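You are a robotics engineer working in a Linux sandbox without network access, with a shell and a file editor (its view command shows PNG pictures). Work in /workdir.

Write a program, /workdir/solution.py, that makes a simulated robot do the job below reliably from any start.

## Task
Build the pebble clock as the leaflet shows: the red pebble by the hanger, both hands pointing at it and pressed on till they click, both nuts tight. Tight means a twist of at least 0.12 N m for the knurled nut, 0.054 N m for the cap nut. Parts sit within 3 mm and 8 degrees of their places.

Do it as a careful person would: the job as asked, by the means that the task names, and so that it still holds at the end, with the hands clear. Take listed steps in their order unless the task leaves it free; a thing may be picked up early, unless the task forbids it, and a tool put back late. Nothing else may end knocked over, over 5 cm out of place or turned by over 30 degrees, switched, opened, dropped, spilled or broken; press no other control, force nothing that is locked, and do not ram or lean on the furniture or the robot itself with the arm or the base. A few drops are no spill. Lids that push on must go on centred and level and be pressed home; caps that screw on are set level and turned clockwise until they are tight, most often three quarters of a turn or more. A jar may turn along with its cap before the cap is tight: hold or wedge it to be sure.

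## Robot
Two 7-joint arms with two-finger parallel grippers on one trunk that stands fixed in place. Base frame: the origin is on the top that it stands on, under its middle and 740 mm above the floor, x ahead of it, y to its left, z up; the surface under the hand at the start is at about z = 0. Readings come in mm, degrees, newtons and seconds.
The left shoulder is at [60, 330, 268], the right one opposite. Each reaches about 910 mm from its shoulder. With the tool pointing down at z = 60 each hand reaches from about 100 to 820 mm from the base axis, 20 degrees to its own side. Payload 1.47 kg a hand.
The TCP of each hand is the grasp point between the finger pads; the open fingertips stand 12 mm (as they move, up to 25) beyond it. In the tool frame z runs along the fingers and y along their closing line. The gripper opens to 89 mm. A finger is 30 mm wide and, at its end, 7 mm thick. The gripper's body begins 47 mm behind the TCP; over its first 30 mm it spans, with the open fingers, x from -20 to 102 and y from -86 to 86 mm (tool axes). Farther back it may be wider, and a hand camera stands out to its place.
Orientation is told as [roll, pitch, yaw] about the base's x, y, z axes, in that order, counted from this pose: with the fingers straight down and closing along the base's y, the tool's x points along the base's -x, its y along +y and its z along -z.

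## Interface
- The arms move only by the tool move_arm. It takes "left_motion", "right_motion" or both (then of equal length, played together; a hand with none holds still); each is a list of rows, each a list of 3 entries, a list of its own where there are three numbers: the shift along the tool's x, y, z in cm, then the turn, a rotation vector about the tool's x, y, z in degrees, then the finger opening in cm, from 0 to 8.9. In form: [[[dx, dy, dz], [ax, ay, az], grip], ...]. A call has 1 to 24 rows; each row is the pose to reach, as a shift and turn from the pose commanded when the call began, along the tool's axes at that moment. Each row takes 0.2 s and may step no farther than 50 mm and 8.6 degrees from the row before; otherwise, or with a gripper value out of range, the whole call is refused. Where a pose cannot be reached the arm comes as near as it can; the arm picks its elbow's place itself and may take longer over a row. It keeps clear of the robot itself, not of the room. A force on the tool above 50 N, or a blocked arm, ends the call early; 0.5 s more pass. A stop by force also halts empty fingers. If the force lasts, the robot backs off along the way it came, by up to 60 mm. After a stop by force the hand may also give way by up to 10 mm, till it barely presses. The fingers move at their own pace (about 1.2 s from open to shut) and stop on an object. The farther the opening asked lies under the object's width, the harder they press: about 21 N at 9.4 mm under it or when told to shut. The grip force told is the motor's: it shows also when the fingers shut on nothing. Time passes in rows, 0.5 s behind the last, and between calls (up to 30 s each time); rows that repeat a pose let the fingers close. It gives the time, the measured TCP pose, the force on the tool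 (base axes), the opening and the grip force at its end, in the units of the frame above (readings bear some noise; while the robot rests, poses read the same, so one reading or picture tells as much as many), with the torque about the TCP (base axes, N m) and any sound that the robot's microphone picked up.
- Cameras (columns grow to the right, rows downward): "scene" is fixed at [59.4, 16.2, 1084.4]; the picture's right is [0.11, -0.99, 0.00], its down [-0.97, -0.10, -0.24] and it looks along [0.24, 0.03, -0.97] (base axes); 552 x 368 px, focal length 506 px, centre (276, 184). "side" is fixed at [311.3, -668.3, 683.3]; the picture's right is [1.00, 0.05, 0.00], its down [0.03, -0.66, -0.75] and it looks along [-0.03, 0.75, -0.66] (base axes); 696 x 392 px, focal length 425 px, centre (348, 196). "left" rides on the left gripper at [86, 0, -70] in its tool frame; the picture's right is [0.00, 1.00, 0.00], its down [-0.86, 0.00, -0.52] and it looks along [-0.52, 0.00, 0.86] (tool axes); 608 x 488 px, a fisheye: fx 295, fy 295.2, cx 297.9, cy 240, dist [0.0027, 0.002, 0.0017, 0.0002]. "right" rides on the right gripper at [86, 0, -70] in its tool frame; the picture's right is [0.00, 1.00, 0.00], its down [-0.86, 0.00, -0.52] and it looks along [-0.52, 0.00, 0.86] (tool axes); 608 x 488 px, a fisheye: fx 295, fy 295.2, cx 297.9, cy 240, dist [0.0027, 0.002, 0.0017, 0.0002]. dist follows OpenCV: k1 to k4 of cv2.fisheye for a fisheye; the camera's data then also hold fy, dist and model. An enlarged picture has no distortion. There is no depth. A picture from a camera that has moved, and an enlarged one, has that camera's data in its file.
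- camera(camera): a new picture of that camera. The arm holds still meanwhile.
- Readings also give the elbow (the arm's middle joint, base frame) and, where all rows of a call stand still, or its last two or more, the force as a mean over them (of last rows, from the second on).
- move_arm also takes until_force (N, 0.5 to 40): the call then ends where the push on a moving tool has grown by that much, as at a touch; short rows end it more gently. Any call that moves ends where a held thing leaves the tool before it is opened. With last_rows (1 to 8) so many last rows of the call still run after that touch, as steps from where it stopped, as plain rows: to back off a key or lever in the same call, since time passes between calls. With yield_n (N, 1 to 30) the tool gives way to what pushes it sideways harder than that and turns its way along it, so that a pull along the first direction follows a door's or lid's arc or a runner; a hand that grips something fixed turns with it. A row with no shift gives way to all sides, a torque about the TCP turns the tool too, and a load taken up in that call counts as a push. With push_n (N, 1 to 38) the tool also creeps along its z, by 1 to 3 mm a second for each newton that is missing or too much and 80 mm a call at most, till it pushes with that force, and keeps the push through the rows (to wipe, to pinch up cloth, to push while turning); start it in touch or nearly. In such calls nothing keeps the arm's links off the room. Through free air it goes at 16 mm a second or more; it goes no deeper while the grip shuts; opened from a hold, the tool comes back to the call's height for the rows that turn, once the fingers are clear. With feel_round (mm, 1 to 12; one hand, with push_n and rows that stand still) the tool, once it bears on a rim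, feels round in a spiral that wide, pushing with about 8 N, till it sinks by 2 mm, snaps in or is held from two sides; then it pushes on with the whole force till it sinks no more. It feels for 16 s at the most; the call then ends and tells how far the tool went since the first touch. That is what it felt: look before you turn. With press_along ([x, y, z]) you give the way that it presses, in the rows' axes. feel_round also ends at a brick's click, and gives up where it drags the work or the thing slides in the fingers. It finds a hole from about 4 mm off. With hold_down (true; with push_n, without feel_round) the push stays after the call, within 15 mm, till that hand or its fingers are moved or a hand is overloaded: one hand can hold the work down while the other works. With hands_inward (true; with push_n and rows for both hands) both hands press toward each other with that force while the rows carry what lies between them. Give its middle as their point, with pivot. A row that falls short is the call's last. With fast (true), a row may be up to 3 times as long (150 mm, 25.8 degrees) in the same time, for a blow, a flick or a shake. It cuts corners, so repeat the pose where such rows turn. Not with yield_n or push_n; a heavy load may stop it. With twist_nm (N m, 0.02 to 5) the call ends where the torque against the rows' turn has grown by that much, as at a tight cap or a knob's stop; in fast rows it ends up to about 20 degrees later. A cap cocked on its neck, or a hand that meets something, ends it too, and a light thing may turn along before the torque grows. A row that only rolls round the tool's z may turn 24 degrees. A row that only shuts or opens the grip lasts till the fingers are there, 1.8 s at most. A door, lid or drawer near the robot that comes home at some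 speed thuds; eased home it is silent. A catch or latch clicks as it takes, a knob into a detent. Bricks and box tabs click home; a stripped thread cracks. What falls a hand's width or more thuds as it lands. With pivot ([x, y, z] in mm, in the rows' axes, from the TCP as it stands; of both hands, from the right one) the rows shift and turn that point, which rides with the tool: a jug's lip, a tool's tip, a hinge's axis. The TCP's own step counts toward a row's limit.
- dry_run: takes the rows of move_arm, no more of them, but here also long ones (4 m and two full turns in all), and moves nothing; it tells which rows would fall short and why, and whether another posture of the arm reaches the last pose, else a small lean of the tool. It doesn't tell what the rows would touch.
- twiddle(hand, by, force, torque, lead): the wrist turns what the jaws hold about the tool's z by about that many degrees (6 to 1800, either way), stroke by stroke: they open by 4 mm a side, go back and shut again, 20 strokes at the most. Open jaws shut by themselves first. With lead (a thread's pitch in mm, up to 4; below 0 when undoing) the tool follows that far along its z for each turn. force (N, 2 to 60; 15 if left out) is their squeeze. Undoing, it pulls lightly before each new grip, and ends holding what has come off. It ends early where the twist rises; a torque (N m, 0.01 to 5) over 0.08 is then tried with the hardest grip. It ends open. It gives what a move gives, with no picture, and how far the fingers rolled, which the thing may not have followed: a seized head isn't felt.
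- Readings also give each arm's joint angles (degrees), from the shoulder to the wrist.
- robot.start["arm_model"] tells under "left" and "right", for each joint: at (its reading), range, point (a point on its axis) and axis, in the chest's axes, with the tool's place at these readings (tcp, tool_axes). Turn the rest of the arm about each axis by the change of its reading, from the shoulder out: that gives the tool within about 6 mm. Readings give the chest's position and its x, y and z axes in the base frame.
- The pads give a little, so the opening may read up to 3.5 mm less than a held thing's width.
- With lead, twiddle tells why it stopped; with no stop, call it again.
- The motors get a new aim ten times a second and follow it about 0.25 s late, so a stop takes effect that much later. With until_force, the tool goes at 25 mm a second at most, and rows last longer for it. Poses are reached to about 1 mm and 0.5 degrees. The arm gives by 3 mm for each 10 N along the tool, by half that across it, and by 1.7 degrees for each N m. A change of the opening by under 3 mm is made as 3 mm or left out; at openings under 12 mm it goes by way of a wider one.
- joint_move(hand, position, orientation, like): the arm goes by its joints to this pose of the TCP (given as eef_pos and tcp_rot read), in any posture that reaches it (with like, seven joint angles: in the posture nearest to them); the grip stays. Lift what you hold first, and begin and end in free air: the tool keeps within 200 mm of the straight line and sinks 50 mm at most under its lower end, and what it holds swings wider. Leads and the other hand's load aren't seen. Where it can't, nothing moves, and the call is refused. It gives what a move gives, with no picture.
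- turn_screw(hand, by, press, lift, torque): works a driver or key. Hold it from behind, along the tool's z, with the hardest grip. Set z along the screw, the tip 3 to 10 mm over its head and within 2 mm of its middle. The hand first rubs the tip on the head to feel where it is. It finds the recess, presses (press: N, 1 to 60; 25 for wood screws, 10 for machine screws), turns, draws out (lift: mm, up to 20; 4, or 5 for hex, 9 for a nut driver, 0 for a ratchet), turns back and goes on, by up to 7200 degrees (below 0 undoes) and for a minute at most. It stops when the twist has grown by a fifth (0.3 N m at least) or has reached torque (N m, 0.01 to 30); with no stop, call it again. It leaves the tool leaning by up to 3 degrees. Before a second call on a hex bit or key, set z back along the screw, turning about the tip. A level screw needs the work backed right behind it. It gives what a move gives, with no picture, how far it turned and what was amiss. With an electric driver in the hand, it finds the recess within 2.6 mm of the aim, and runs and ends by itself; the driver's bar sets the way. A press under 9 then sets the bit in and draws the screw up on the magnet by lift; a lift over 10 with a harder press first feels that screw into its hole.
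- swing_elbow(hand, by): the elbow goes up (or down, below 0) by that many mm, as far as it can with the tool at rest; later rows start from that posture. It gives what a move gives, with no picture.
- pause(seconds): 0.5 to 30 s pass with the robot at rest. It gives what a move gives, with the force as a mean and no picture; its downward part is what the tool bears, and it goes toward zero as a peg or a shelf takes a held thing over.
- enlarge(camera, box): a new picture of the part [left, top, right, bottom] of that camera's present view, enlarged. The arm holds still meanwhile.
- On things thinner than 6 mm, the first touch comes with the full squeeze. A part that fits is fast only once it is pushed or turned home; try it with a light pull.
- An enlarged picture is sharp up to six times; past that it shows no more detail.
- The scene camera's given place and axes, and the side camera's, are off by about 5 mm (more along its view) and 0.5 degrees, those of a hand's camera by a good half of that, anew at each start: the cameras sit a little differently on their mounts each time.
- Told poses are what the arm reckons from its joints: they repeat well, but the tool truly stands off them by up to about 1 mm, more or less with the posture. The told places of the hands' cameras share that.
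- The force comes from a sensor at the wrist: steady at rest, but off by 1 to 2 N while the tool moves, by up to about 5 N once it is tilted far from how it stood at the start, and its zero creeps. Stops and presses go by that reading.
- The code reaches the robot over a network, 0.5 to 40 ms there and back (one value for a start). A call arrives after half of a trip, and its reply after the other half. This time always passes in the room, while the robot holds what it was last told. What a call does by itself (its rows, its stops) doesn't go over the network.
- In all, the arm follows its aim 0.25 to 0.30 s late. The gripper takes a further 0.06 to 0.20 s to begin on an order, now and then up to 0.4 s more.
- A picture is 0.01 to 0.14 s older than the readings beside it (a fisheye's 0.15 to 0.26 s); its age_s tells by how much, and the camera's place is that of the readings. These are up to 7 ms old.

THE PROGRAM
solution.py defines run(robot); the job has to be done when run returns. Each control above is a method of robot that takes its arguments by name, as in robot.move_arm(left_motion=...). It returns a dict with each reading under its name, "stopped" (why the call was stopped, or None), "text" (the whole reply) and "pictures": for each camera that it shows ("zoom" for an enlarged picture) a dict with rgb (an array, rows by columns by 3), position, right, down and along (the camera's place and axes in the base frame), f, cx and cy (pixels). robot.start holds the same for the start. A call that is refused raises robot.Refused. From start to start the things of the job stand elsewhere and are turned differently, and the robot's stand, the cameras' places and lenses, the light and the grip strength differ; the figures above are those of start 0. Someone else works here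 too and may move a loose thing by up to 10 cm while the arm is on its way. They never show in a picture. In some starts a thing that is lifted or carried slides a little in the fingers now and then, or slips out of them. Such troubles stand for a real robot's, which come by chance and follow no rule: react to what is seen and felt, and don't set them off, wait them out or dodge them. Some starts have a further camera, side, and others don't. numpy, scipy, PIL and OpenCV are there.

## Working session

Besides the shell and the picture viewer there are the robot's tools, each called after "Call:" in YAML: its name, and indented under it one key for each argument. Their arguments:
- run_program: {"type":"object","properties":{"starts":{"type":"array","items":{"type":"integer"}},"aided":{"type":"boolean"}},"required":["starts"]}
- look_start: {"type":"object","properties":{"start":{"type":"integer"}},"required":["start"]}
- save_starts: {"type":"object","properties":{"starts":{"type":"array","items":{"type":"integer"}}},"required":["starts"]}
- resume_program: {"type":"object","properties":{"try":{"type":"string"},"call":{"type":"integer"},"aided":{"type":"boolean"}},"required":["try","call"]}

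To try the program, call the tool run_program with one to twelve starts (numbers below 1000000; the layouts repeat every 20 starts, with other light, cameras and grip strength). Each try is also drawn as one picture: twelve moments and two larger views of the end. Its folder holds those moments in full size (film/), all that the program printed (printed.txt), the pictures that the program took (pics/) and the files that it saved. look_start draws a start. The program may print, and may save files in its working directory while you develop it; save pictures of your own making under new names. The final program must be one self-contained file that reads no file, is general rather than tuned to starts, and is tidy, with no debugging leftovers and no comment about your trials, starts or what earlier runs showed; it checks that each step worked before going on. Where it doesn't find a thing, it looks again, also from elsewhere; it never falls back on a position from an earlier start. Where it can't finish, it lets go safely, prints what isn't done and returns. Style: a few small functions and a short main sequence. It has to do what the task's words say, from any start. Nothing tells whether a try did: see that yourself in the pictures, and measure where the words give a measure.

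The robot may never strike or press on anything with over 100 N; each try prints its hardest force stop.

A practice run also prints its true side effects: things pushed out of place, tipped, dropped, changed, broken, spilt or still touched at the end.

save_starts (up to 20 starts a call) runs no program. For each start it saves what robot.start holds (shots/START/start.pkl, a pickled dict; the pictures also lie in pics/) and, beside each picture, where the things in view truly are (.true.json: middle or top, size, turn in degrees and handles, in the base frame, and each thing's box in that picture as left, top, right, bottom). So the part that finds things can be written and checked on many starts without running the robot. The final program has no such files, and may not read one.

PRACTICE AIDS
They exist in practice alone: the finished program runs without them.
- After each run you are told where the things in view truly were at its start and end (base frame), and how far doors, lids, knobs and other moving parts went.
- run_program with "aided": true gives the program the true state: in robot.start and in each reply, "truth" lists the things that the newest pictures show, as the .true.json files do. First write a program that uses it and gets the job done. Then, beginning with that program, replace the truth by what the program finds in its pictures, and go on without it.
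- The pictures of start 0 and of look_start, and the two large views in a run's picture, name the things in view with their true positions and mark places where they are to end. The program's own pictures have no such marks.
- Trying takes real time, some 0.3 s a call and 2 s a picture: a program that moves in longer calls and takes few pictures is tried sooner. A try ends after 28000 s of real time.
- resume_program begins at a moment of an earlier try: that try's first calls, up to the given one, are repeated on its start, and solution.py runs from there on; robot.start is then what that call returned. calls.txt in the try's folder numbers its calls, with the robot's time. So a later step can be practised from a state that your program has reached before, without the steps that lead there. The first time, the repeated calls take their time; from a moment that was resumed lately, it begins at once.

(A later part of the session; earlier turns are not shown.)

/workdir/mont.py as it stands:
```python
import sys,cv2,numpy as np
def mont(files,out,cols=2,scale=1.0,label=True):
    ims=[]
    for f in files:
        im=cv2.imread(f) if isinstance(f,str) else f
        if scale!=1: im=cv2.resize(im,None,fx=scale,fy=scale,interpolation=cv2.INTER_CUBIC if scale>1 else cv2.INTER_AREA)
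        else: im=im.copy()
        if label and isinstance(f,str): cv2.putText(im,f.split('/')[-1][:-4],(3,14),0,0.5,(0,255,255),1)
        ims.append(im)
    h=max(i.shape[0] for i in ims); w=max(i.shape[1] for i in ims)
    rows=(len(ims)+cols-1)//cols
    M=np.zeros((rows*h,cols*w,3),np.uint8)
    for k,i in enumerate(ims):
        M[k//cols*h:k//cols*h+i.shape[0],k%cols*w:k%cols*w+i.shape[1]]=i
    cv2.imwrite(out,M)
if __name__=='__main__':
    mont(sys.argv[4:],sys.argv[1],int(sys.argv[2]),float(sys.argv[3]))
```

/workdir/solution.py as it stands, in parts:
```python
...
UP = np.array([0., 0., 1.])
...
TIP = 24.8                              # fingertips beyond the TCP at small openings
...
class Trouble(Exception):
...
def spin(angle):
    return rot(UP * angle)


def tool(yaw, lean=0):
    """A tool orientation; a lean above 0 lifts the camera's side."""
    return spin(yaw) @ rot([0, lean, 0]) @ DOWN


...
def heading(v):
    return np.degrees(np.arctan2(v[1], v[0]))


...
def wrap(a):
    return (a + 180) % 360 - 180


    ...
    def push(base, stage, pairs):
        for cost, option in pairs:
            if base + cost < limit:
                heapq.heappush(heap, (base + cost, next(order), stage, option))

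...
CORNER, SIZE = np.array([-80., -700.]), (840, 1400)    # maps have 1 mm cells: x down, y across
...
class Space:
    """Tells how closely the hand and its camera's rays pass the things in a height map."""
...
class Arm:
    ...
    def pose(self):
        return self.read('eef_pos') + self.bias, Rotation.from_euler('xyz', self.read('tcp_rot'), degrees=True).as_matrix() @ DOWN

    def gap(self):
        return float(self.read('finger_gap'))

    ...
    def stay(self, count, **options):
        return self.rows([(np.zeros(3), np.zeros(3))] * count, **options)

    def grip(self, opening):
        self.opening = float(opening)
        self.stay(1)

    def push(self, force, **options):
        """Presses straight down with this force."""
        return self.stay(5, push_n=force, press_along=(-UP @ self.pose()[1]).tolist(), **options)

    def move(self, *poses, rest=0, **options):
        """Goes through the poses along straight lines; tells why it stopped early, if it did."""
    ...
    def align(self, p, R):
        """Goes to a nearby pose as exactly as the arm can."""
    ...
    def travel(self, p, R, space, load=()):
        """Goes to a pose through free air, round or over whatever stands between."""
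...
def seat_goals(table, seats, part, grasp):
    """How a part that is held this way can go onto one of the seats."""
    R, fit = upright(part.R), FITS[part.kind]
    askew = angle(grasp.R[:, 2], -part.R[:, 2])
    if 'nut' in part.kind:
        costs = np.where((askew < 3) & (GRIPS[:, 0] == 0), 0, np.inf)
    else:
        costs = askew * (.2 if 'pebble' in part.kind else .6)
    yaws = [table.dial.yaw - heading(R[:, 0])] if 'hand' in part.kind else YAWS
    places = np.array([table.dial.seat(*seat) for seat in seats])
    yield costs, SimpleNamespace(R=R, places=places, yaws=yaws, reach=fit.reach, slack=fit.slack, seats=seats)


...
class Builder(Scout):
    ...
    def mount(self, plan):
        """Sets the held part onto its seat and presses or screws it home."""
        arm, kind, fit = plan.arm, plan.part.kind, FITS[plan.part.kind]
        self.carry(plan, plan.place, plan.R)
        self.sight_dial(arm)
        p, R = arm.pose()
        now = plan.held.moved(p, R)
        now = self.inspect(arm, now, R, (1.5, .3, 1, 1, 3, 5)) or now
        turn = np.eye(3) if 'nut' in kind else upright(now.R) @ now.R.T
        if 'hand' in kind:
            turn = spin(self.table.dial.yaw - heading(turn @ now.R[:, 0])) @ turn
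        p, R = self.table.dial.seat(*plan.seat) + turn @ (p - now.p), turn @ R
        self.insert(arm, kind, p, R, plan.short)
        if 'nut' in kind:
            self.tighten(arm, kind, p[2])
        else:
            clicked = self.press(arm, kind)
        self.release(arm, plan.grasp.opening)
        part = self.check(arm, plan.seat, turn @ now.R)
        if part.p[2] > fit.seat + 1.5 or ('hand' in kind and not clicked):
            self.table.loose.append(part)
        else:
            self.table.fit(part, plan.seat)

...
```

```bash
cd /workdir; grep -v "^ *[0-9]* *[0-9]* *locate\|   q #" runs/026_start14/log.txt | tail -75 | cut -c1-215
```

```text
 591   872    #442 l 1 {'until_force': 3.5} [352.8, 82.2, 60.2] [-0.0, 0.0, 162.0] F [-0.6, 0.5, 0.4] g19.1/22 stopped in row 1 (left hand): touch; the c
 592   874    #443 l 5 {'push_n': 10} [353.3, 82.0, 59.7] [-0.0, 0.0, 162.0] F [-3.4, 2.5, 8.0] g19.1/22
 594   875    #444 l 5 {'push_n': 1} [353.0, 82.1, 59.7] [-0.0, 0.0, 162.0] F [-0.3, 0.4, 0.1] g19.1/22
 594   876    #445 l 1 {} [353.0, 82.1, 59.7] [-0.0, 0.0, 162.0] F [-0.2, 0.2, -0.1] g28.7/0
 596   877  dial [326.8, 18.1, -0.2] 97.8 ('true', [327.0, 18.6], 98.0)
 596   877  inspect #448 grey p [352.5, 81.1, 42.8] t0 h161 n 73 sc 0.91 fill 1.00 OK ('d', [-0.0, 0.3, 0.0], [-0.0, 0.0, 2.0]) | true d[-0.5, -0.6, -0.0] t0 y163.0
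 596   877 FITTED grey p [352.5, 81.4, 42.8] t0 h162 12
 598   877 PLAN grey p [376.6, 309.7, 29.1] t0 h-178 l yaw -163 lean 0 roll 0 off -0.0 depth 7.2 w 19.1 -> [34.0, 59.0] [263.0, 44.0, 60.0] yaw -103 tip 0 t0 short 0.0 cost [12.0] 1.5s
 600   882  inspect #450 grey p [376.6, 309.7, 29.1] t0 h-178 n 69 sc 0.86 fill 0.99 OK ('d', [0.1, -0.6, -0.0], [0.0, -0.0, 0.0]) | true d[0.6, -0.9, 0.2] t0 y-177.0
 603   889    #455 l 3 {'until_force': 4} [375.4, 309.3, 46.5] [0.0, -0.0, -163.0] F [0.0, 0.4, 0.2] g28.7/0
 604   891    #456 l 1 {} [375.4, 309.3, 46.5] [0.0, -0.0, -163.0] F [-0.3, 0.7, 0.3] g18.8/22
 605   892    #457 l 2 {'until_force': 6} [377.0, 309.0, 60.8] [-0.0, 0.0, -163.0] F [-0.3, 0.3, -0.4] g18.8/23
 608   895  dial [327.5, 18.0, -0.0] 97.8 ('true', [327.0, 18.6], 98.0)
 609   895  inspect #460 grey p [264.1, 44.9, 94.0] t0 h-118 n 14 sc 0.64 fill 0.99 OK ('d', [-0.4, 0.2, -0.1], [-0.0, 0.0, 0.0]) | true d[0.2, -0.5, 0.3] t1 y-117.0
 613   901    #465 l 1 {'until_force': 3.5} [263.1, 43.4, 60.9] [0.0, -0.0, -103.0] F [-0.7, 0.4, 0.2] g18.8/23
 614   903    #466 l 5 {'push_n': 10} [263.2, 43.1, 60.0] [0.0, -0.0, -103.0] F [-3.2, 4.5, 11.0] g18.8/22
 616   904    #467 l 5 {'push_n': 1} [263.2, 43.1, 60.0] [0.0, -0.0, -103.0] F [-0.7, 0.5, 1.1] g18.8/22
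 616   905    #468 l 1 {} [263.1, 43.1, 59.9] [0.0, -0.0, -103.0] F [-0.5, 0.2, 0.0] g28.4/0
 618   906  dial [327.5, 18.0, -0.3] 97.8 ('true', [327.0, 18.6], 98.0)
 618   906  inspect #471 grey p [264.5, 43.7, 42.7] t0 h-118 n 74 sc 0.91 fill 1.00 OK ('d', [0.3, -0.3, 0.5], [-0.0, -0.0, 1.0]) | true d[0.9, -0.6, 0.4] t0 y-118.0
 618   906 FITTED grey p [264.8, 43.4, 43.2] t0 h-117 13
 620   906 PLAN hour h [243.0, -175.9, 12.8] t0 h89 l yaw 89 lean 0 roll -0 off 0.0 depth 1.5 w 15.0 -> [0.0, 0.0] [328.0, 18.0, 71.0] yaw -262 tip 0 t0 short 0.0 cost [31.6] 1.7s
 624   915  inspect #474 hour h [243.0, -175.9, 12.8] t0 h89 n 94 sc 0.85 fill 0.74 OK ('d', [0.0, 1.0, -0.1], [-0.0, 0.0, -0.0]) | true d[-0.7, -0.5, -0.3] t0 y-1.0
 626   919    #476 l 3 {'until_force': 4} [243.1, -175.5, 36.3] [0.0, 0.0, 89.0] F [-0.1, 0.3, 0.2] g24.4/0
 627   920    #477 l 1 {} [243.1, -175.5, 36.2] [0.0, 0.0, 89.0] F [-0.3, 0.4, 0.3] g14.9/26
 628   922    #478 l 2 {'until_force': 6} [242.6, -175.3, 50.6] [-0.0, -0.0, 89.0] F [-0.2, 0.5, 0.1] g14.9/25
 632   926  dial [327.5, 18.1, 0.3] 97.8 ('true', [327.0, 18.6], 98.0)
 633   926  inspect #482 hour h [326.3, 18.7, 77.8] t1 h97 n 28 sc 0.81 fill 0.98 OK ('d', [0.0, 0.1, -0.3], [-0.0, 1.0, 0.0]) | true d[-0.6, -0.1, 0.0] t1 y7.0
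 635   930    #485 l 1 {'until_force': 3.5} [327.8, 17.5, 79.4] [0.0, -0.0, 99.0] F [-0.1, 0.4, 0.3] g14.9/26 stopped in row 1 (left hand): touch; the c
 640   933    #486 l 5 {'push_n': 8, 'feel_round': 2.5} [327.2, 17.9, 72.2] [0.0, -0.0, 99.0] F [-0.7, 0.3, 1.5] g14.9/26 the left tool went since the first touch: [-0.8, 0.6, -7.3] stopped in row 5 (left hand): it 
 641   934    #487 l 1 {'until_force': 3.5} [327.5, 17.5, 72.1] [0.0, 0.0, 99.0] F [-1.1, 0.7, 2.9] g14.9/25
 643   935    #488 l 5 {'push_n': 12} [327.3, 17.4, 71.6] [0.0, -0.0, 99.0] F [-4.2, 4.2, 12.3] g14.9/25
 645   937    #489 l 5 {'push_n': 17} [327.4, 17.0, 70.7] [0.0, -0.0, 99.0] F [-5.3, 5.5, 15.9] g14.9/26
 648   939    #490 l 5 {'push_n': 22} [327.5, 16.6, 67.2] [0.0, -0.0, 99.0] F [-7.5, 6.2, 21.6] g14.9/25 heard: snap
 650   940    #491 l 5 {'push_n': 1} [327.5, 16.6, 67.2] [0.0, 0.0, 98.0] F [-1.9, -1.8, 2.6] g14.9/26
 650   941    #492 l 1 {} [327.0, 17.8, 66.6] [0.0, 0.0, 98.0] F [-0.4, 0.1, 0.3] g24.1/0
 652   942  dial [327.6, 18.4, 0.3] 97.8 ('true', [327.0, 18.6], 98.0)
 653   942  inspect #495 hour h [327.6, 18.4, 47.8] t0 h98 n 20 sc 0.81 fill 0.88 OK ('d', [-0.2, 0.0, 0.2], [-0.0, -0.0, 1.0]) | true d[0.1, -0.3, -0.1] t0 y8.0
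 653   942 FITTED hour h [327.4, 18.4, 48.0] t0 h99 14
 658   942 PLAN minute [265.5, -407.6, 4.6] t0 h-83 r yaw -128 lean -28 roll 0 off 12.5 depth 1.5 w 15.0 -> None [535.0, -330.0, 31.0] yaw -128 tip 28 t0 short 0.0 cost [inf, 35.5] 5.7s
 664   958  inspect #499 minute [265.5, -407.6, 4.6] t0 h-83 n 125 sc 0.67 fill 0.98 OK ('d', [0.6, -0.5, -0.1], [2.0, -0.0, -2.0]) | true d[0.0, -1.5, -1.2] t0 y-173.0
 668   966    #504 r 3 {'until_force': 4} [266.1, -408.3, 31.4] [0.0, -28.0, -128.0] F [0.2, -0.2, -0.2] g23.8/0
 668   967    #505 r 1 {} [266.1, -408.3, 31.4] [0.0, -28.0, -128.0] F [0.1, -0.2, 0.0] g14.9/25
 669   969    #506 r 2 {'until_force': 6} [265.6, -408.2, 45.0] [0.0, -28.0, -128.0] F [0.7, -0.4, -0.4] g14.9/25
 681   976    #508 r 2 {'until_force': 3} [535.3, -330.1, 31.3] [0.0, -28.0, -128.0] F [0.7, -0.6, 0.2] g14.9/25
 681   976    #509 r 1 {} [535.3, -330.2, 31.2] [0.0, -28.0, -128.0] F [0.7, -0.6, -0.2] g24.1/0
 691   989 PLAN minute [536.2, -330.9, 4.7] t0 h-84 r yaw -84 lean 0 roll -0 off 0.0 depth 3.2 w 15.0 -> [0.0, 0.0] [328.0, 18.0, 79.0] yaw -262 tip 0 t0 short 0.0 cost [23.8] 1.7s
 696   999  inspect #519 minute [536.2, -330.9, 4.7] t0 h-84 n 120 sc 0.79 fill 0.99 OK ('d', [0.3, -0.1, -0.1], [1.0, -0.0, -0.0]) | true d[1.0, -1.3, -0.8] t0 y-174.0
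 699  1008    #524 r 3 {'until_force': 4} [535.6, -331.1, 26.1] [-0.0, 0.0, -84.0] F [0.2, -0.4, 0.1] g24.4/0
 700  1009    #525 r 1 {} [535.5, -331.1, 27.0] [-0.0, 0.0, -84.0] F [0.1, -0.2, 0.1] g14.9/25
 700  1010    #526 r 2 {'until_force': 6} [537.2, -331.2, 39.9] [0.0, -0.0, -84.0] F [0.5, -0.9, -0.2] g14.9/25
 706  1017  dial [328.1, 17.1, 0.3] 97.4 ('true', [327.0, 18.6], 98.0)
 707  1017  inspect #530 minute [328.2, 17.6, 82.7] t1 h97 n 5 sc 0.00 fill -1.00 NO ('d', [0.0, 0.0, 0.0], [0.0, 0.0, 0.0]) | true d[0.2, 0.8, 0.3] t0 y8.0
 710  1023    #535 r 1 {'until_force': 3.5} [328.1, 17.5, 93.2] [-0.0, -0.0, 98.0] F [0.3, -0.6, 0.1] g14.9/25 stopped in row 1 (right hand): touch; the 
 716  1028    #536 r 5 {'push_n': 8, 'feel_round': 2.5} [327.0, 19.4, 80.5] [-0.0, -0.0, 98.0] F [0.3, -0.7, 1.1] g14.9/26 the right tool went since the first touch: [-2.0, 1.2, -12.9] stopped in row 5 (right hand):
 717  1029    #537 r 1 {'until_force': 3.5} [327.0, 19.5, 80.6] [-0.0, -0.0, 98.0] F [0.2, -0.7, 0.9] g14.9/25 stopped in row 1 (right hand): touch; the 
 719  1031    #538 r 5 {'push_n': 4} [327.1, 19.7, 80.4] [-0.0, -0.0, 98.0] F [-0.9, -1.5, 4.5] g14.9/25
Traceback (most recent call last):
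  File "solution.py", line 1470, in run
    try: _run(robot)
         ~~~~^^^^^^^
  File "solution.py", line 1372, in run
    builder.advance()
    ~~~~~~~~~~~~~~~^^
  File "solution.py", line 1210, in advance
    self.mount(plan)
    ~~~~~~~~~~^^^^^^
  File "solution.py", line 1268, in mount
    self.tighten(arm, kind, p[2])
    ~~~~~~~~~~~~^^^^^^^^^^^^^^^^^
  File "solution.py", line 1308, in tighten
    turns = np.clip((arm.pose()[0][2] - seated + .7) / fit.pitch, .5, 5)
                                                       ^^^^^^^^^
AttributeError: 'types.SimpleNamespace' object has no attribute 'pitch'
 719  1031 end
```

```bash
cd /workdir && grep -n "Looking" runs/026_start12/log.txt | head -3; n=$(grep -n "PLAN hour" runs/026_start12/log.txt | head -1 | cut -d: -f1); tail -n +$n runs/026_start12/log.txt | head -34 | cut -c1-225; ls runs/026_start12/*.jpg | sed -n '55,75p' | xargs -n1 basename | tr '\n' ' '
```

```text
243:Looking again: the hour hand is not on its seat
252:Looking again: the hour hand is caught
262:Looking again: the hour hand is caught
 644   960 PLAN hour h [251.7, -121.5, 5.2] t0 h158 r yaw -97 lean 0 roll 0 off -10.0 depth 1.5 w 15.0 -> [0.0, 0.0] [294.0, 33.0, 71.0] yaw -254 tip 0 t0 short 0.0 cost [38.7] 1.4s
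 650   974  inspect #498 hour h [251.7, -121.5, 5.2] t0 h158 n 220 sc 0.84 fill 0.98 OK ('d', [0.0, -0.1, -0.1], [-0.0, -0.0, 0.0]) | true d[0.3, -0.1, 0.1] t0 y69.0
 653   982    #503 r 3 {'until_force': 4} [251.9, -110.9, 28.9] [-0.0, -0.0, -97.0] F [0.2, -0.2, -0.2] g23.6/0
 654   983    #504 r 1 {} [251.8, -110.9, 28.9] [-0.0, -0.0, -97.0] F [0.2, -0.2, 0.0] g14.4/24
 654   985    #505 r 2 {'until_force': 6} [253.3, -112.1, 42.9] [-0.0, 0.0, -97.0] F [0.2, -0.2, -0.3] g14.4/24
 660   991  dial [290.4, 41.8, 0.9] -0.0 ('true', [289.5, 42.0], 0.0)
 661   991  inspect #509 hour h [291.2, 43.8, 78.9] t0 h1 n 12 sc 0.68 fill 0.96 OK ('d', [-0.3, -0.1, -0.1], [0.0, 0.0, 0.0]) | true d[0.6, -0.6, 1.0] t0 y-89.0
 663   994    #511 r 1 {'until_force': 3.5} [292.7, 30.5, 80.2] [-0.0, 0.0, 104.0] F [0.2, -0.3, -0.2] g14.1/23 stopped in row 1 (right hand): touch; the 
 668   998    #512 r 5 {'push_n': 8, 'feel_round': 2.5} [292.9, 30.5, 72.1] [-0.0, -1.0, 105.0] F [-0.2, -0.5, 0.7] g14.1/23 the right tool went since the first touch: [0.1, -0.5, -7.7] stopped in row 5 (right hand): it sank 
 669   998    #513 r 1 {'until_force': 3.5} [292.9, 30.5, 72.2] [-0.0, -1.0, 105.0] F [0.2, -0.2, 0.6] g14.1/23
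 671  1000    #514 r 5 {'push_n': 12} [292.5, 30.6, 70.8] [-0.0, -1.0, 105.0] F [-3.1, -5.0, 11.0] g14.1/23 heard: snap
 673  1002    #515 r 5 {'push_n': 1} [292.4, 30.6, 70.8] [-0.0, -1.0, 105.0] F [-0.3, 0.0, 0.5] g14.1/23
 674  1002    #516 r 1 {} [292.6, 30.6, 71.0] [-0.0, -1.0, 105.0] F [0.5, -0.1, 0.4] g24.3/1
 675  1004  dial [290.4, 42.3, 0.7] 0.0 ('true', [289.5, 42.0], 0.0)
 676  1004  inspect #519 hour h [290.4, 42.3, 48.2] t0 h-0 n 86 sc 0.81 fill 0.95 OK ('d', [-0.3, 0.4, -0.4], [-1.0, 2.0, -7.0]) | true d[0.4, 1.8, -0.6] t0 y-98.0
Looking again: the hour hand is not on its seat
 700  1047 strays 9 loose 1 fitted 13
 713  1072 locate dark [291.0, 43.0, 48.0] 3 l [('bla', 0.0, 0.24), ('gre', 0.0, 0.24), ('hou', 0.69, 0.63)] -> hour h [290.5, 42.2, 48.1] t0 h-8 | true d[0.8, 1.2, 0.1] t0 y-98.0 12s
 725  1096 locate brass [291.0, -256.0, 17.0] 3 r [('knu', 0.0, 0.34), ('cap', 0.65, 0.7)] -> cap nu [290.5, -258.4, 19.0] t0 h65 | true none 12s
 727  1096 PLAN hour h [290.5, 42.2, 48.1] t0 h-8 r yaw -158 lean 0 roll -0 off 12.5 depth 1.5 w 15.0 -> [0.0, 0.0] [280.0, 37.0, 71.0] yaw -150 tip 0 t0 short 0.0 cost [28.8] 1.5s
 730  1103  inspect #565 hour h [290.5, 42.2, 48.1] t0 h-8 n 97 sc 0.81 fill 0.95 OK ('d', [-1.1, -0.4, -0.0], [0.0, -0.0, -1.0]) | true d[-0.3, 0.6, 0.0] t0 y-98.0
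 731  1106    #567 r 2 {'until_force': 4} [278.0, 37.1, 71.3] [0.0, -0.0, -158.0] F [0.3, -0.3, 0.0] g23.9/0
 732  1107    #568 r 1 {} [278.2, 36.6, 71.3] [0.0, -0.0, -158.0] F [1.3, -2.1, 0.2] g14.4/26
 734  1108    #569 r 2 {'until_force': 6} [276.1, 36.1, 71.3] [0.0, -0.0, -158.0] F [-2.8, -5.0, 2.0] g14.4/26 stopped in row 2 (right hand): touch; the 
Looking again: the hour hand is caught
 735  1109    #570 r 1 {'until_force': 4} [276.2, 36.2, 71.4] [0.0, -1.0, -158.0] F [-1.6, -4.8, 0.8] g14.4/25 stopped in row 1 (right hand): touch; the 
 736  1111    #571 r 1 {} [276.3, 36.3, 71.4] [0.0, -1.0, -158.0] F [0.3, -0.3, -0.1] g22.4/0
 764  1165 strays 5 loose 2 fitted 13
 775  1189 locate dark [289.0, 42.0, 48.0] 3 l [('bla', 0.0, 0.28), ('gre', 0.0, 0.26), ('hou', 0.76, 0.62)] -> hour h [288.6, 42.4, 47.8] t0 h-8 | true d[0.8, 1.4, -0.2] t0 y-98.0 11s
 777  1189 PLAN hour h [288.6, 42.4, 47.8] t0 h-8 l yaw -158 lean 0 roll 0 off 12.5 depth 1.5 w 15.0 -> [0.0, 0.0] [278.0, 36.0, 71.0] yaw -149 tip 0 t0 short 0.0 cost [28.5] 1.5s
 780  1196  inspect #610 hour h [288.6, 42.4, 47.8] t0 h-8 n 100 sc 0.82 fill 0.95 OK ('d', [-0.4, -0.6, -0.0], [0.0, -0.0, -0.0]) | true d[0.4, 0.8, -0.2] t0 y-98.0
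 783  1202    #615 l 2 {'until_force': 4} [276.0, 36.2, 71.4] [0.0, -0.0, -158.0] F [0.0, -0.8, 0.7] g23.6/0
 784  1203    #616 l 1 {} [276.0, 36.4, 71.3] [0.0, -0.0, -158.0] F [-2.7, -0.4, 1.4] g14.4/23
 785  1205    #617 l 2 {'until_force': 6} [275.9, 38.8, 71.2] [-0.0, -0.0, -158.0] F [-4.2, 3.8, 3.1] g14.4/23 stopped in row 2 (left hand): touch; the c
0470_ins.jpg 0472_ins.jpg 0481_ins.jpg 0494_ins.jpg 0498_ins.jpg 0509_ins.jpg 0519_ins.jpg 0542_survey.jpg 0553_loc.jpg 0562_loc.jpg 0565_ins.jpg 0597_survey.jpg 0608_loc.jpg 0610_ins.jpg 0640_survey.jpg 0649_loc.jpg 0652_ins.jpg 0682_survey.jpg 0690_loc.jpg 0693_ins.jpg 0721_survey.jpg 
```

```bash
cd /workdir && for s in 12 14; do grep -c . runs/026_start$s/log.txt; grep "feel_round\|twiddle\|torque\|FITTED\| NO \|q #" runs/026_start$s/log.txt | head -40 | cut -c1-200 | awk '{ if ($3=="FITTED") printf "%s %s %s | ", $1,$4,$8; else print }'; done
```

```text
371
  26    56    q #26 move_arm r [176.0, -33.0, -104.0, 101.0, -33.0, 74.0, -103.0] [349.0, 115.0, 224.0]
  27    57    q #27 move_arm r [175.0, -33.0, -103.0, 102.0, -33.0, 73.0, -103.0] [348.0, 116.0, 224.0]
 237   418    #201 r 0 {'by': np.float64(1800.0), 'force': 18, 'torque': 0.2, 'lead': 1.25} [293.8, 39.9, 63.8] [1.0, 0.0, 94.0] F [0.1, 0.0, 0.2] g31.5/0 fingers rolled: 940.0 strokes: 6
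 271   477    #202 r 0 {'by': np.float64(837.42), 'force': 18, 'torque': 0.2, 'lead': 1.25} [294.2, 40.0, 60.4] [1.0, -0.0, 155.0] F [0.1, -0.1, -0.2] g29.6/0 fingers rolled: 837.0 strokes: 6
 293   514    #204 r 0 {'by': np.float64(405.42), 'force': 18, 'torque': 0.2, 'lead': 1.25} [293.5, 40.3, 60.8] [1.0, -1.0, 160.0] F [0.2, -0.1, -0.1] g29.6/0 fingers rolled: 367.0 strokes: 4 stopped:
296 knurle t1 |  312   544    #226 r 5 {'push_n': 8, 'feel_round': 2.5} [361.9, 42.4, 60.9] [0.0, -1.0, -93.0] F [-0.2, -0.3, 0.6] g23.9/27 the right tool went since the first touch: [-0.2, -0.5, -8.9] stopped in row
318 red 42.9] | 337 black t0 | 359 black t0 |  369   627  inspect #288 black  [294.3, 109.4, 93.7] t0 h-125 n 34 sc 0.46 fill 0.98 NO ('d', [-1.0, -0.1, -0.4], [-0.0, 0.0, 0.0]) | true d[-0.4, -0.9, 1.1] t1 y-125.0
 375   636    #294 r 5 {'push_n': 8, 'feel_round': 2.5} [302.7, 101.8, 60.6] [0.0, -1.0, 146.0] F [0.1, -0.7, 1.2] g25.1/28 the right tool went since the first touch: [-0.5, -1.8, -9.6] stopped in row
380 black t0 |  418   694    #322 l 5 {'push_n': 8, 'feel_round': 2.5} [254.1, -19.9, 62.7] [-0.0, -20.0, -167.0] F [2.9, 2.7, 4.8] g20.5/22 the left tool went since the first touch: [-3.0, 0.4, -1.5]
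426 grey 43.8] |  450   732    #347 l 5 {'push_n': 8, 'feel_round': 2.5} [325.6, 100.7, 59.0] [-0.0, 0.0, 174.0] F [-0.3, 0.1, 1.2] g19.4/20 the left tool went since the first touch: [-1.5, -1.4, 0.1] stopped in row 5
457 grey 43.9] |  477   766    #372 l 5 {'push_n': 8, 'feel_round': 2.5} [350.8, 7.7, 59.8] [0.0, 2.0, 88.0] F [-0.7, -0.6, 1.4] g19.8/20 the left tool went since the first touch: [-1.8, 0.4, -9.8] stopped in row 5 (l
483 grey 43.6] |  520   812    #394 l 5 {'push_n': 8, 'feel_round': 2.5} [256.8, 102.5, 59.4] [1.0, 1.0, -176.0] F [1.0, -4.6, 8.8] g19.4/21 the left tool went since the first touch: [-1.5, 2.1, -1.0]
527 grey 43.5] |  551   847    #416 l 5 {'push_n': 8, 'feel_round': 2.5} [232.5, 8.7, 59.3] [-0.0, 0.0, 118.0] F [-0.9, -1.2, 1.6] g19.4/23 the left tool went since the first touch: [-2.4, 0.9, -1.3] stopped in row 5 
559 grey 43.9] |  580   884    #441 l 5 {'push_n': 8, 'feel_round': 2.5} [350.9, 72.1, 60.2] [0.0, 1.0, 125.0] F [-0.8, -0.7, 1.1] g19.4/26 the left tool went since the first touch: [0.3, -3.2, -8.9] stopped in row 5 
586 grey 42.8] | 610 grey 42.7] |  634   953    #487 l 5 {'push_n': 8, 'feel_round': 2.5} [227.7, 71.5, 65.3] [-1.0, -36.0, 57.0] F [-0.9, -2.0, 0.4] g20.5/22 the left tool went since the first touch: [-2.8, -1.3, -0.1] stopped in row
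642 grey 42.7] |  668   998    #512 r 5 {'push_n': 8, 'feel_round': 2.5} [292.9, 30.5, 72.1] [-0.0, -1.0, 105.0] F [-0.2, -0.5, 0.7] g14.1/23 the right tool went since the first touch: [0.1, -0.5, -7.7] stopped in row
274
  26    56    q #26 move_arm r [168.0, -36.0, -101.0, 101.0, -36.0, 75.0, -101.0] [393.0, 83.0, 224.0]
  27    57    q #27 move_arm r [168.0, -36.0, -101.0, 101.0, -36.0, 75.0, -101.0] [395.0, 82.0, 224.0]
 255   435    #201 r 0 {'by': np.float64(1800.0), 'force': 18, 'torque': 0.2, 'lead': 1.25} [328.2, 16.2, 63.2] [-1.0, 0.0, 70.0] F [-0.1, -0.5, -0.2] g30.7/0 fingers rolled: 1130.0 strokes: 7
 292   495    #202 r 0 {'by': np.float64(910.38), 'force': 18, 'torque': 0.2, 'lead': 1.25} [328.8, 16.3, 60.1] [0.0, 0.0, 80.0] F [0.2, -0.1, -0.3] g29.7/0 fingers rolled: 890.0 strokes: 6
 307   520    #204 r 0 {'by': np.float64(363.18), 'force': 18, 'torque': 0.2, 'lead': 1.25} [328.7, 16.8, 60.6] [1.0, 0.0, 163.0] F [0.4, -0.5, 0.1] g29.7/0 fingers rolled: 147.0 strokes: 3 stopped: t
310 knurle t1 | 328 red 42.7] | 348 black t0 |  364   598    #261 r 5 {'push_n': 8, 'feel_round': 2.5} [396.5, 15.4, 61.9] [0.0, 1.0, -94.0] F [0.0, -0.4, 0.5] g22.1/22 the right tool went since the first touch: [-0.8, -1.0, -9.3] stopped in row 5
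370 black t0 |  388   632    #286 r 5 {'push_n': 8, 'feel_round': 2.5} [343.4, -46.2, 60.7] [-0.0, 1.0, -135.0] F [-0.1, 0.2, 0.9] g25.1/27 the right tool went since the first touch: [-0.9, -0.1, -9.2] stopped in ro
393 black t0 | 420 grey 42.9] |  456   714    #333 l 5 {'push_n': 8, 'feel_round': 2.5} [302.0, -45.2, 59.4] [-0.0, 0.0, 172.0] F [-4.6, 7.2, 8.4] g19.5/28 the left tool went since the first touch: [-1.6, 0.9, -1.0]
464 grey 42.4] |  476   736  inspect #349 grey p [391.6, -8.3, 92.2] t0 h-136 n 5 sc 0.00 fill -1.00 NO ('d', [0.0, 0.0, 0.0], [0.0, 0.0, 0.0]) | true d[0.6, -0.3, 0.3] t0 y-135.0
 489   750    #354 l 5 {'push_n': 8, 'feel_round': 2.5} [388.2, -6.2, 59.7] [-1.0, 1.0, 89.0] F [-0.5, 0.8, 0.8] g19.5/20 the left tool went since the first touch: [-1.4, 2.0, -0.1] stopped in row 5 (
497 grey 41.2] | 522 grey 43.4] | 546 grey 42.8] |  567   841    #418 l 5 {'push_n': 8, 'feel_round': 2.5} [274.0, -26.2, 59.4] [0.0, 0.0, 126.0] F [-0.8, 0.0, 0.9] g19.5/28 the left tool went since the first touch: [-0.5, -1.0, -9.1] stopped in row 5
574 grey 43.0] | 596 grey 42.8] | 618 grey 43.2] |  640   933    #486 l 5 {'push_n': 8, 'feel_round': 2.5} [327.2, 17.9, 72.2] [0.0, -0.0, 99.0] F [-0.7, 0.3, 1.5] g14.9/26 the left tool went since the first touch: [-0.8, 0.6, -7.3] stopped in row 5 (
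653 hour 48.0] |  707  1017  inspect #530 minute [328.2, 17.6, 82.7] t1 h97 n 5 sc 0.00 fill -1.00 NO ('d', [0.0, 0.0, 0.0], [0.0, 0.0, 0.0]) | true d[0.2, 0.8, 0.3] t0 y8.0
 716  1028    #536 r 5 {'push_n': 8, 'feel_round': 2.5} [327.0, 19.4, 80.5] [-0.0, -0.0, 98.0] F [0.3, -0.7, 1.1] g14.9/26 the right tool went since the first touch: [-2.0, 1.2, -12.9] stopped in row 
```

```bash
cd /workdir && sed -i "s/'nut' in kind/kind.endswith('nut')/g; s/'nut' in part.kind/part.kind.endswith('nut')/g" src/*.py && grep -n "nut'" src/[c-g]*.py | cut -c1-150 && cat > exp1.py <<'EOF'

def run(robot):
    rd=dict(robot.start); arm=Arm(robot,rd,'right'); space=Space(np.zeros(SIZE,np.float32))
    def tr(name):
        t=[t for t in rd['truth'] if name in t['name']]
        return t[0] if t else None
    for name,off in (('hour',15.4),):
      for rel,o in ((0,0),(8,0),(15,0),(22,0),(30,0),(38,0),(45,0),(60,0),(75,0),(90,0),(105,0),(105,-10),(120,0),(135,0),(180,0)):
        t=tr(name); h=t['yaw']+90; hub=np.array(t['centre'])-off*spin(h)[:,0]; hub[2]=4.5
        R=tool(h+rel); p=hub-R@[o,0,TIP-1.5]
        arm.opening=24
        try: arm.travel(p+45*UP,R,space)
        except Trouble as e: print(rel,e); continue
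        t=tr(name); h=t['yaw']+90; hub=np.array(t['centre'])-off*spin(h)[:,0]; hub[2]=4.5; p=hub-R@[o,0,TIP-1.5]
        out=[]
        def rec(): t=tr(name); out.append('%.1f/%.0f/%.0f'%(arm.gap(),wrap(heading(arm.pose()[1][:,1])-90-t['yaw']-90),t['tilt']))
        arm.align(p+15*UP,R); arm.move((p,R),rest=1); rec(); arm.grip(5); rec(); arm.move((p+20*UP,R),rest=6); rec(); arm.stay(15); rec()
        arm.move((p,R),until_force=3.5); rec(); arm.push(12); rec(); arm.push(20); rec(); arm.push(1); arm.grip(24); rec(); arm.move((p+45*UP,R))
        print(rel,o,*out)
EOF
cat src/[a-g]_*.py exp1.py > solution.py
```

```text
src/c_see.py:201:    flip = kind == 'knurled nut' and R[0, 2, 2] < 0
src/f_plan.py:43:    if part.kind.endswith('nut'):
src/g_job.py:126:                if score > (.5 if part.kind.endswith('nut') else .62) and part.kind in table.lacking(colour):
src/g_job.py:237:        turn = np.eye(3) if kind.endswith('nut') else upright(now.R) @ now.R.T
src/g_job.py:242:        if kind.endswith('nut'):
src/g_job.py:302:        opening = 2 * round(SHAPES[kind][0][:, 0].max() + 5) if kind.endswith('nut') else 8
src/g_job.py:303:        tips = -fit.reach if kind.endswith('nut') else SHAPES[kind][0][:, 2].max()
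src/g_job.py:316:        if kind.endswith('nut'):
```

Call:
run_program:
  starts: [12]
  aided: true

```text
start 12: the program crashed; ended at 23 s after 11 calls; force stops 1, the hardest at 50 N; side effects: clock hour is still touched; picture: runs/027_start12/film.png
truly, at the start (base frame, mm): clock dial middle [307.0, 40.0, 33.0], turned -89.0 degrees; pegged pebble middle [349.0, -200.0, 24.0], turned -152.0 degrees; pegged pebble middle [264.0, 366.0, 23.0], turned 85.0 degrees; pegged pebble middle [264.0, 310.0, 23.0], turned -155.0 degrees; pegged pebble middle [349.0, -260.0, 24.0], turned 14.0 degrees; pegged pebble middle [264.0, 254.0, 23.0], turned 43.0 degrees; pegged pebble middle [320.0, 366.0, 23.0], turned -129.0 degrees; pegged pebble middle [398.0, -147.0, 22.0], turned -104.0 degrees; pegged pebble middle [320.0, 310.0, 23.0], turned -136.0 degrees; pegged pebble middle [320.0, 254.0, 23.0], turned 129.0 degrees; pegged pebble middle [454.0, -225.0, 14.0], turned -64.0 degrees; pegged pebble middle [376.0, 366.0, 23.0], turned 177.0 degrees; pegged pebble middle [376.0, 310.0, 23.0], turned -177.0 degrees; knurled nut middle [290.0, -208.0, 18.0], turned 90.0 degrees; hour hand middle [237.0, -116.0, 5.0], turned 69.0 degrees; minute hand middle [341.0, -368.0, 5.0], turned 157.0 degrees
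truly, at the end (base frame, mm): clock dial middle [307.0, 40.0, 33.0], turned -89.0 degrees; pegged pebble middle [349.0, -200.0, 24.0], turned -152.0 degrees; pegged pebble middle [264.0, 366.0, 23.0], turned 85.0 degrees; pegged pebble middle [264.0, 310.0, 23.0], turned -155.0 degrees; pegged pebble middle [349.0, -260.0, 24.0], turned 14.0 degrees; pegged pebble middle [264.0, 254.0, 23.0], turned 43.0 degrees; pegged pebble middle [320.0, 366.0, 23.0], turned -129.0 degrees; pegged pebble middle [398.0, -147.0, 22.0], turned -104.0 degrees; pegged pebble middle [320.0, 310.0, 23.0], turned -136.0 degrees; pegged pebble middle [320.0, 254.0, 23.0], turned 129.0 degrees; pegged pebble middle [454.0, -225.0, 14.0], turned -64.0 degrees; pegged pebble middle [376.0, 366.0, 23.0], turned 177.0 degrees; pegged pebble middle [376.0, 310.0, 23.0], turned -177.0 degrees; knurled nut middle [290.0, -208.0, 18.0], turned 90.0 degrees; hour hand middle [239.0, -115.0, 5.0], turned 69.0 degrees; minute hand middle [341.0, -368.0, 5.0], turned 157.0 degrees
Traceback (most recent call last):
  File "solution.py", line 1400, in run
    arm.move((p,R),until_force=3.5); rec(); arm.push(12); rec(); arm.push(20); rec(); arm.push(1); arm.grip(24); rec(); arm.move((p+45*UP,R))
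                                                                                      ~~~~~~~~^^^
  File "solution.py", line 796, in push
    return self.stay(5, push_n=force, press_along=(-UP @ self.pose()[1]).tolist(), **options)
           ~~~~~~~~~^^^^^^^^^^^^^^^^^^^^^^^^^^^^^^^^^^^^^^^^^^^^^^^^^^^^^^^^^^^^^^^^^^^^^^^^^
  File "solution.py", line 788, in stay
    return self.rows([(np.zeros(3), np.zeros(3))] * count, **options)
           ~~~~~~~~~^^^^^^^^^^^^^^^^^^^^^^^^^^^^^^^^^^^^^^^^^^^^^^^^^
  File "solution.py", line 784, in rows
    raise Trouble('the part slipped out of the fingers')
<run_path>.Trouble: the part slipped out of the fingers
```

```bash
cd /workdir && grep -v "^ *$" runs/027_start12/calls.txt | tail -3 | cut -c1-300; sed -i 's/ arm.push(20); rec();//' exp1.py && cat src/[a-g]_*.py exp1.py > solution.py
```

```text
9 20.0 s move_arm
10 21.5 s move_arm
11 23.0 s move_arm
```

Call:
run_program:
  starts: [12]
  aided: true

```text
start 12: the program crashed; ended at 22 s after 10 calls; force stops 1, the hardest at 50 N; side effects: none; picture: runs/028_start12/film.png
truly, at the start (base frame, mm): clock dial middle [307.0, 40.0, 33.0], turned -89.0 degrees; pegged pebble middle [349.0, -200.0, 24.0], turned -152.0 degrees; pegged pebble middle [264.0, 366.0, 23.0], turned 85.0 degrees; pegged pebble middle [264.0, 310.0, 23.0], turned -155.0 degrees; pegged pebble middle [349.0, -260.0, 24.0], turned 14.0 degrees; pegged pebble middle [264.0, 254.0, 23.0], turned 43.0 degrees; pegged pebble middle [320.0, 366.0, 23.0], turned -129.0 degrees; pegged pebble middle [398.0, -147.0, 22.0], turned -104.0 degrees; pegged pebble middle [320.0, 310.0, 23.0], turned -136.0 degrees; pegged pebble middle [320.0, 254.0, 23.0], turned 129.0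 degrees; pegged pebble middle [454.0, -225.0, 14.0], turned -64.0 degrees; pegged pebble middle [376.0, 366.0, 23.0], turned 177.0 degrees; pegged pebble middle [376.0, 310.0, 23.0], turned -177.0 degrees; knurled nut middle [290.0, -208.0, 18.0], turned 90.0 degrees; hour hand middle [237.0, -116.0, 5.0], turned 69.0 degrees; minute hand middle [341.0, -368.0, 5.0], turned 157.0 degrees
truly, at the end (base frame, mm): clock dial middle [307.0, 40.0, 33.0], turned -89.0 degrees; pegged pebble middle [349.0, -200.0, 24.0], turned -152.0 degrees; pegged pebble middle [264.0, 366.0, 23.0], turned 85.0 degrees; pegged pebble middle [264.0, 310.0, 23.0], turned -155.0 degrees; pegged pebble middle [349.0, -260.0, 24.0], turned 14.0 degrees; pegged pebble middle [264.0, 254.0, 23.0], turned 43.0 degrees; pegged pebble middle [320.0, 366.0, 23.0], turned -129.0 degrees; pegged pebble middle [398.0, -147.0, 22.0], turned -104.0 degrees; pegged pebble middle [320.0, 310.0, 23.0], turned -136.0 degrees; pegged pebble middle [320.0, 254.0, 23.0], turned 129.0 degrees; pegged pebble middle [454.0, -225.0, 14.0], turned -64.0 degrees; pegged pebble middle [376.0, 366.0, 23.0], turned 177.0 degrees; pegged pebble middle [376.0, 310.0, 23.0], turned -177.0 degrees; knurled nut middle [290.0, -208.0, 18.0], turned 90.0 degrees; hour hand middle [239.0, -115.0, 5.0], turned 69.0 degrees; minute hand middle [341.0, -368.0, 5.0], turned 157.0 degrees
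Traceback (most recent call last):
  File "solution.py", line 1400, in run
    arm.move((p,R),until_force=3.5); rec(); arm.push(12); rec(); arm.push(1); arm.grip(24); rec(); arm.move((p+45*UP,R))
                                                                 ~~~~~~~~^^^
  File "solution.py", line 796, in push
    return self.stay(5, push_n=force, press_along=(-UP @ self.pose()[1]).tolist(), **options)
           ~~~~~~~~~^^^^^^^^^^^^^^^^^^^^^^^^^^^^^^^^^^^^^^^^^^^^^^^^^^^^^^^^^^^^^^^^^^^^^^^^^
  File "solution.py", line 788, in stay
    return self.rows([(np.zeros(3), np.zeros(3))] * count, **options)
           ~~~~~~~~~^^^^^^^^^^^^^^^^^^^^^^^^^^^^^^^^^^^^^^^^^^^^^^^^^
  File "solution.py", line 784, in rows
    raise Trouble('the part slipped out of the fingers')
<run_path>.Trouble: the part slipped out of the fingers
```

```bash
cd /workdir && cat > exp1.py <<'EOF'

def run(robot):
    rd=dict(robot.start); arm=Arm(robot,rd,'right'); space=Space(np.zeros(SIZE,np.float32))
    def tr(name):
        t=[t for t in rd['truth'] if name in t['name']]
        return t[0] if t else None
    first=True
    for name,off in (('hour',15.4),):
      for rel,o in ((105,-10),(0,0),(8,0),(15,0),(22,0),(30,0),(38,0),(45,0),(60,0),(75,0),(90,0),(105,0),(105,-10),(120,0),(135,0),(180,0),(180,-10),(180,12.5)):
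        t=tr(name); h=t['yaw']+90; hub=np.array(t['centre'])-off*spin(h)[:,0]; hub[2]=4.5
        R=tool(h+rel); p=hub-R@[-o,0,TIP-1.5]
        arm.opening=24
        try:
            arm.travel(p+55*UP,R,space)
            t=tr(name); h=t['yaw']+90; hub=np.array(t['centre'])-off*spin(h)[:,0]; hub[2]=4.5; p=hub-R@[o,0,TIP-1.5]
            out=[]
            def rec(): t=tr(name); out.append('%.1f/%.0f/%.0f'%(arm.gap(),wrap(heading(arm.pose()[1][:,1])-90-t['yaw']-90),t['tilt']))
            arm.align(p+15*UP,R); arm.move((p,R),rest=1,until_force=4); rec(); arm.grip(5); rec(); arm.move((p+20*UP,R),rest=6); rec(); arm.stay(15); rec()
            if first: p=np.array([200,-450,p[2]]); R=spin(50)@R; arm.travel(p+50*UP,R,space); first=False
            arm.move((p,R),until_force=3.5); rec(); arm.push(12); rec(); arm.push(1); arm.grip(24); rec(); arm.move((p+45*UP,R))
            print(rel,o,*out)
        except Trouble as e: print(rel,e); arm.grip(24); arm.move((arm.pose()[0]+45*UP,R))
EOF
sed -i 's/\[200,-450,/[400,-450,/' exp1.py; cat src/[a-g]_*.py exp1.py > solution.py
```

```text
(no output)
```

Call:
run_program:
  starts: [12]
  aided: true

```text
start 12: the program ran to its end; ended at 442 s after 245 calls; force stops 0; side effects: paint tee was pushed out of place; clock hour is still touched; paint tee is still touched; picture: runs/029_start12/film.png
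truly, at the start (base frame, mm): clock dial middle [307.0, 40.0, 33.0], turned -89.0 degrees; pegged pebble middle [349.0, -200.0, 24.0], turned -152.0 degrees; pegged pebble middle [264.0, 366.0, 23.0], turned 85.0 degrees; pegged pebble middle [264.0, 310.0, 23.0], turned -155.0 degrees; pegged pebble middle [349.0, -260.0, 24.0], turned 14.0 degrees; pegged pebble middle [264.0, 254.0, 23.0], turned 43.0 degrees; pegged pebble middle [320.0, 366.0, 23.0], turned -129.0 degrees; pegged pebble middle [398.0, -147.0, 22.0], turned -104.0 degrees; pegged pebble middle [320.0, 310.0, 23.0], turned -136.0 degrees; pegged pebble middle [320.0, 254.0, 23.0], turned 129.0 degrees; pegged pebble middle [454.0, -225.0, 14.0], turned -64.0 degrees; pegged pebble middle [376.0, 366.0, 23.0], turned 177.0 degrees; pegged pebble middle [376.0, 310.0, 23.0], turned -177.0 degrees; knurled nut middle [290.0, -208.0, 18.0], turned 90.0 degrees; hour hand middle [237.0, -116.0, 5.0], turned 69.0 degrees; minute hand middle [341.0, -368.0, 5.0], turned 157.0 degrees
truly, at the end (base frame, mm): clock dial middle [307.0, 40.0, 33.0], turned -89.0 degrees; pegged pebble middle [349.0, -200.0, 24.0], turned -152.0 degrees; pegged pebble middle [264.0, 366.0, 23.0], turned 85.0 degrees; pegged pebble middle [264.0, 310.0, 23.0], turned -155.0 degrees; pegged pebble middle [349.0, -260.0, 24.0], turned 14.0 degrees; pegged pebble middle [264.0, 254.0, 23.0], turned 43.0 degrees; pegged pebble middle [320.0, 366.0, 23.0], turned -129.0 degrees; pegged pebble middle [398.0, -147.0, 22.0], turned -104.0 degrees; pegged pebble middle [320.0, 310.0, 23.0], turned -136.0 degrees; pegged pebble middle [320.0, 254.0, 23.0], turned 129.0 degrees; pegged pebble middle [454.0, -225.0, 14.0],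 turned -64.0 degrees; pegged pebble middle [376.0, 366.0, 23.0], turned 177.0 degrees; pegged pebble middle [376.0, 310.0, 23.0], turned -177.0 degrees; knurled nut middle [290.0, -208.0, 18.0], turned 90.0 degrees; hour hand middle [410.0, -475.0, 45.0], turned 155.0 degrees; minute hand middle [326.0, -337.0, 5.0], turned 68.0 degrees
105 -10 23.9/105/0 14.4/105/0 14.4/105/0 14.4/105/0 14.4/105/0 14.4/105/0 23.9/104/10
0 0 24.3/-3/8 15.2/10/9 14.8/14/6 14.8/14/6 14.4/20/4 14.1/20/4 23.9/17/18
8 0 24.3/12/16 14.4/14/14 14.4/14/15 14.4/14/15 14.4/13/14 14.4/13/15 23.2/12/15
15 0 23.6/17/11 14.4/20/6 14.4/20/6 14.4/20/6 14.1/21/5 14.1/21/5 23.9/16/11
22 0 24.3/21/11 14.4/21/14 14.4/21/13 14.4/21/12 14.4/22/12 14.4/22/12 23.6/2/8
30 0 23.6/13/45 5.3/-161/170 6.1/-164/158 4.9/-169/164 4.9/-142/163 4.9/-125/132 23.6/-135/176
38 0 23.9/-136/175 6.1/-136/174 5.7/-136/175 5.7/-136/175 5.7/-137/174 5.7/-137/178 23.6/-137/174
45 0 23.6/-129/175 5.3/-127/175 4.9/-124/175 4.9/-124/175 4.9/-124/175 4.9/-124/178 23.6/-124/178
60 0 23.9/-119/175 4.6/-119/175 4.2/-119/174 4.2/-119/175 4.2/-119/176 4.6/-119/175 23.6/-119/177
75 0 23.9/-113/177 4.6/-113/177 4.2/-112/175 4.2/-112/175 4.2/-112/175 4.2/-112/177 23.6/-112/178
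90 0 23.6/-103/175 5.7/-102/175 5.7/-101/174 5.7/-99/174 5.3/-99/175 5.3/-99/176 23.9/-99/175
105 0 24.3/-94/175 7.2/-93/175 5.3/-93/174 5.3/-92/174 5.3/-92/176 5.3/-92/177 23.9/-92/179
105 -10 23.9/-92/175 5.3/-87/175 4.9/-81/174 4.9/-81/174 4.9/-81/175 4.9/-81/175 23.6/-81/175
120 0 23.6/-75/175 4.9/-75/174 4.2/-75/174 4.2/-73/174 4.2/-72/174 4.2/-72/179 23.9/-71/175
135 0 23.9/-72/174 6.1/-72/175 5.3/-68/174 5.3/-68/174 5.7/-68/174 5.7/-69/177 24.3/-64/175
180 0 24.3/-66/175 4.6/-66/175 4.6/-65/174 4.6/-66/174 4.2/-68/174 4.6/-68/176 23.9/-67/173
180 -10 23.9/-68/174 4.2/-68/175 3.4/-68/175 3.4/-68/174 3.4/-66/175 4.2/-66/179 23.6/-66/177
180 12.5 23.9/-63/174 4.6/-63/174 4.6/-64/175 4.6/-64/175 4.6/-63/172 4.6/-62/179 23.2/-62/176
```

```bash
cd /workdir && cat st.py; python3 - <<'EOF'
import cv2,numpy as np
fs=['026_start14/0482','026_start14/0495','026_start14/0530','026_start12/0509','026_start12/0519','026_start14/0349']
ims=[cv2.resize(cv2.imread('runs/%s_ins.jpg'%f),(420,420)) for f in fs]
cv2.imwrite('v/a.png',np.vstack([np.hstack(ims[:3]),np.hstack(ims[3:])]))
EOF
```

```text
import sys,cv2,numpy as np,glob
# st.py run scale files...  : stack strips
d=glob.glob('/workdir/runs/'+sys.argv[1]+'*')[0]; s=float(sys.argv[2]); W=int(1600/(608*s))
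T=[]
for n in sys.argv[3:]:
    for f in sorted(glob.glob(f'{d}/{int(n):04d}_*.jpg')):
        im=cv2.imread(f)
        for k in range(im.shape[1]//608):
            t=cv2.resize(im[:,k*608:k*608+608],None,fx=s,fy=s,interpolation=cv2.INTER_AREA); cv2.putText(t,f'{n}.{k}',(3,14),0,.5,(0,255,255),1); T.append(t)
from mont import mont
mont(T,'/workdir/v/a.png',min(W,len(T)),1,False)
```

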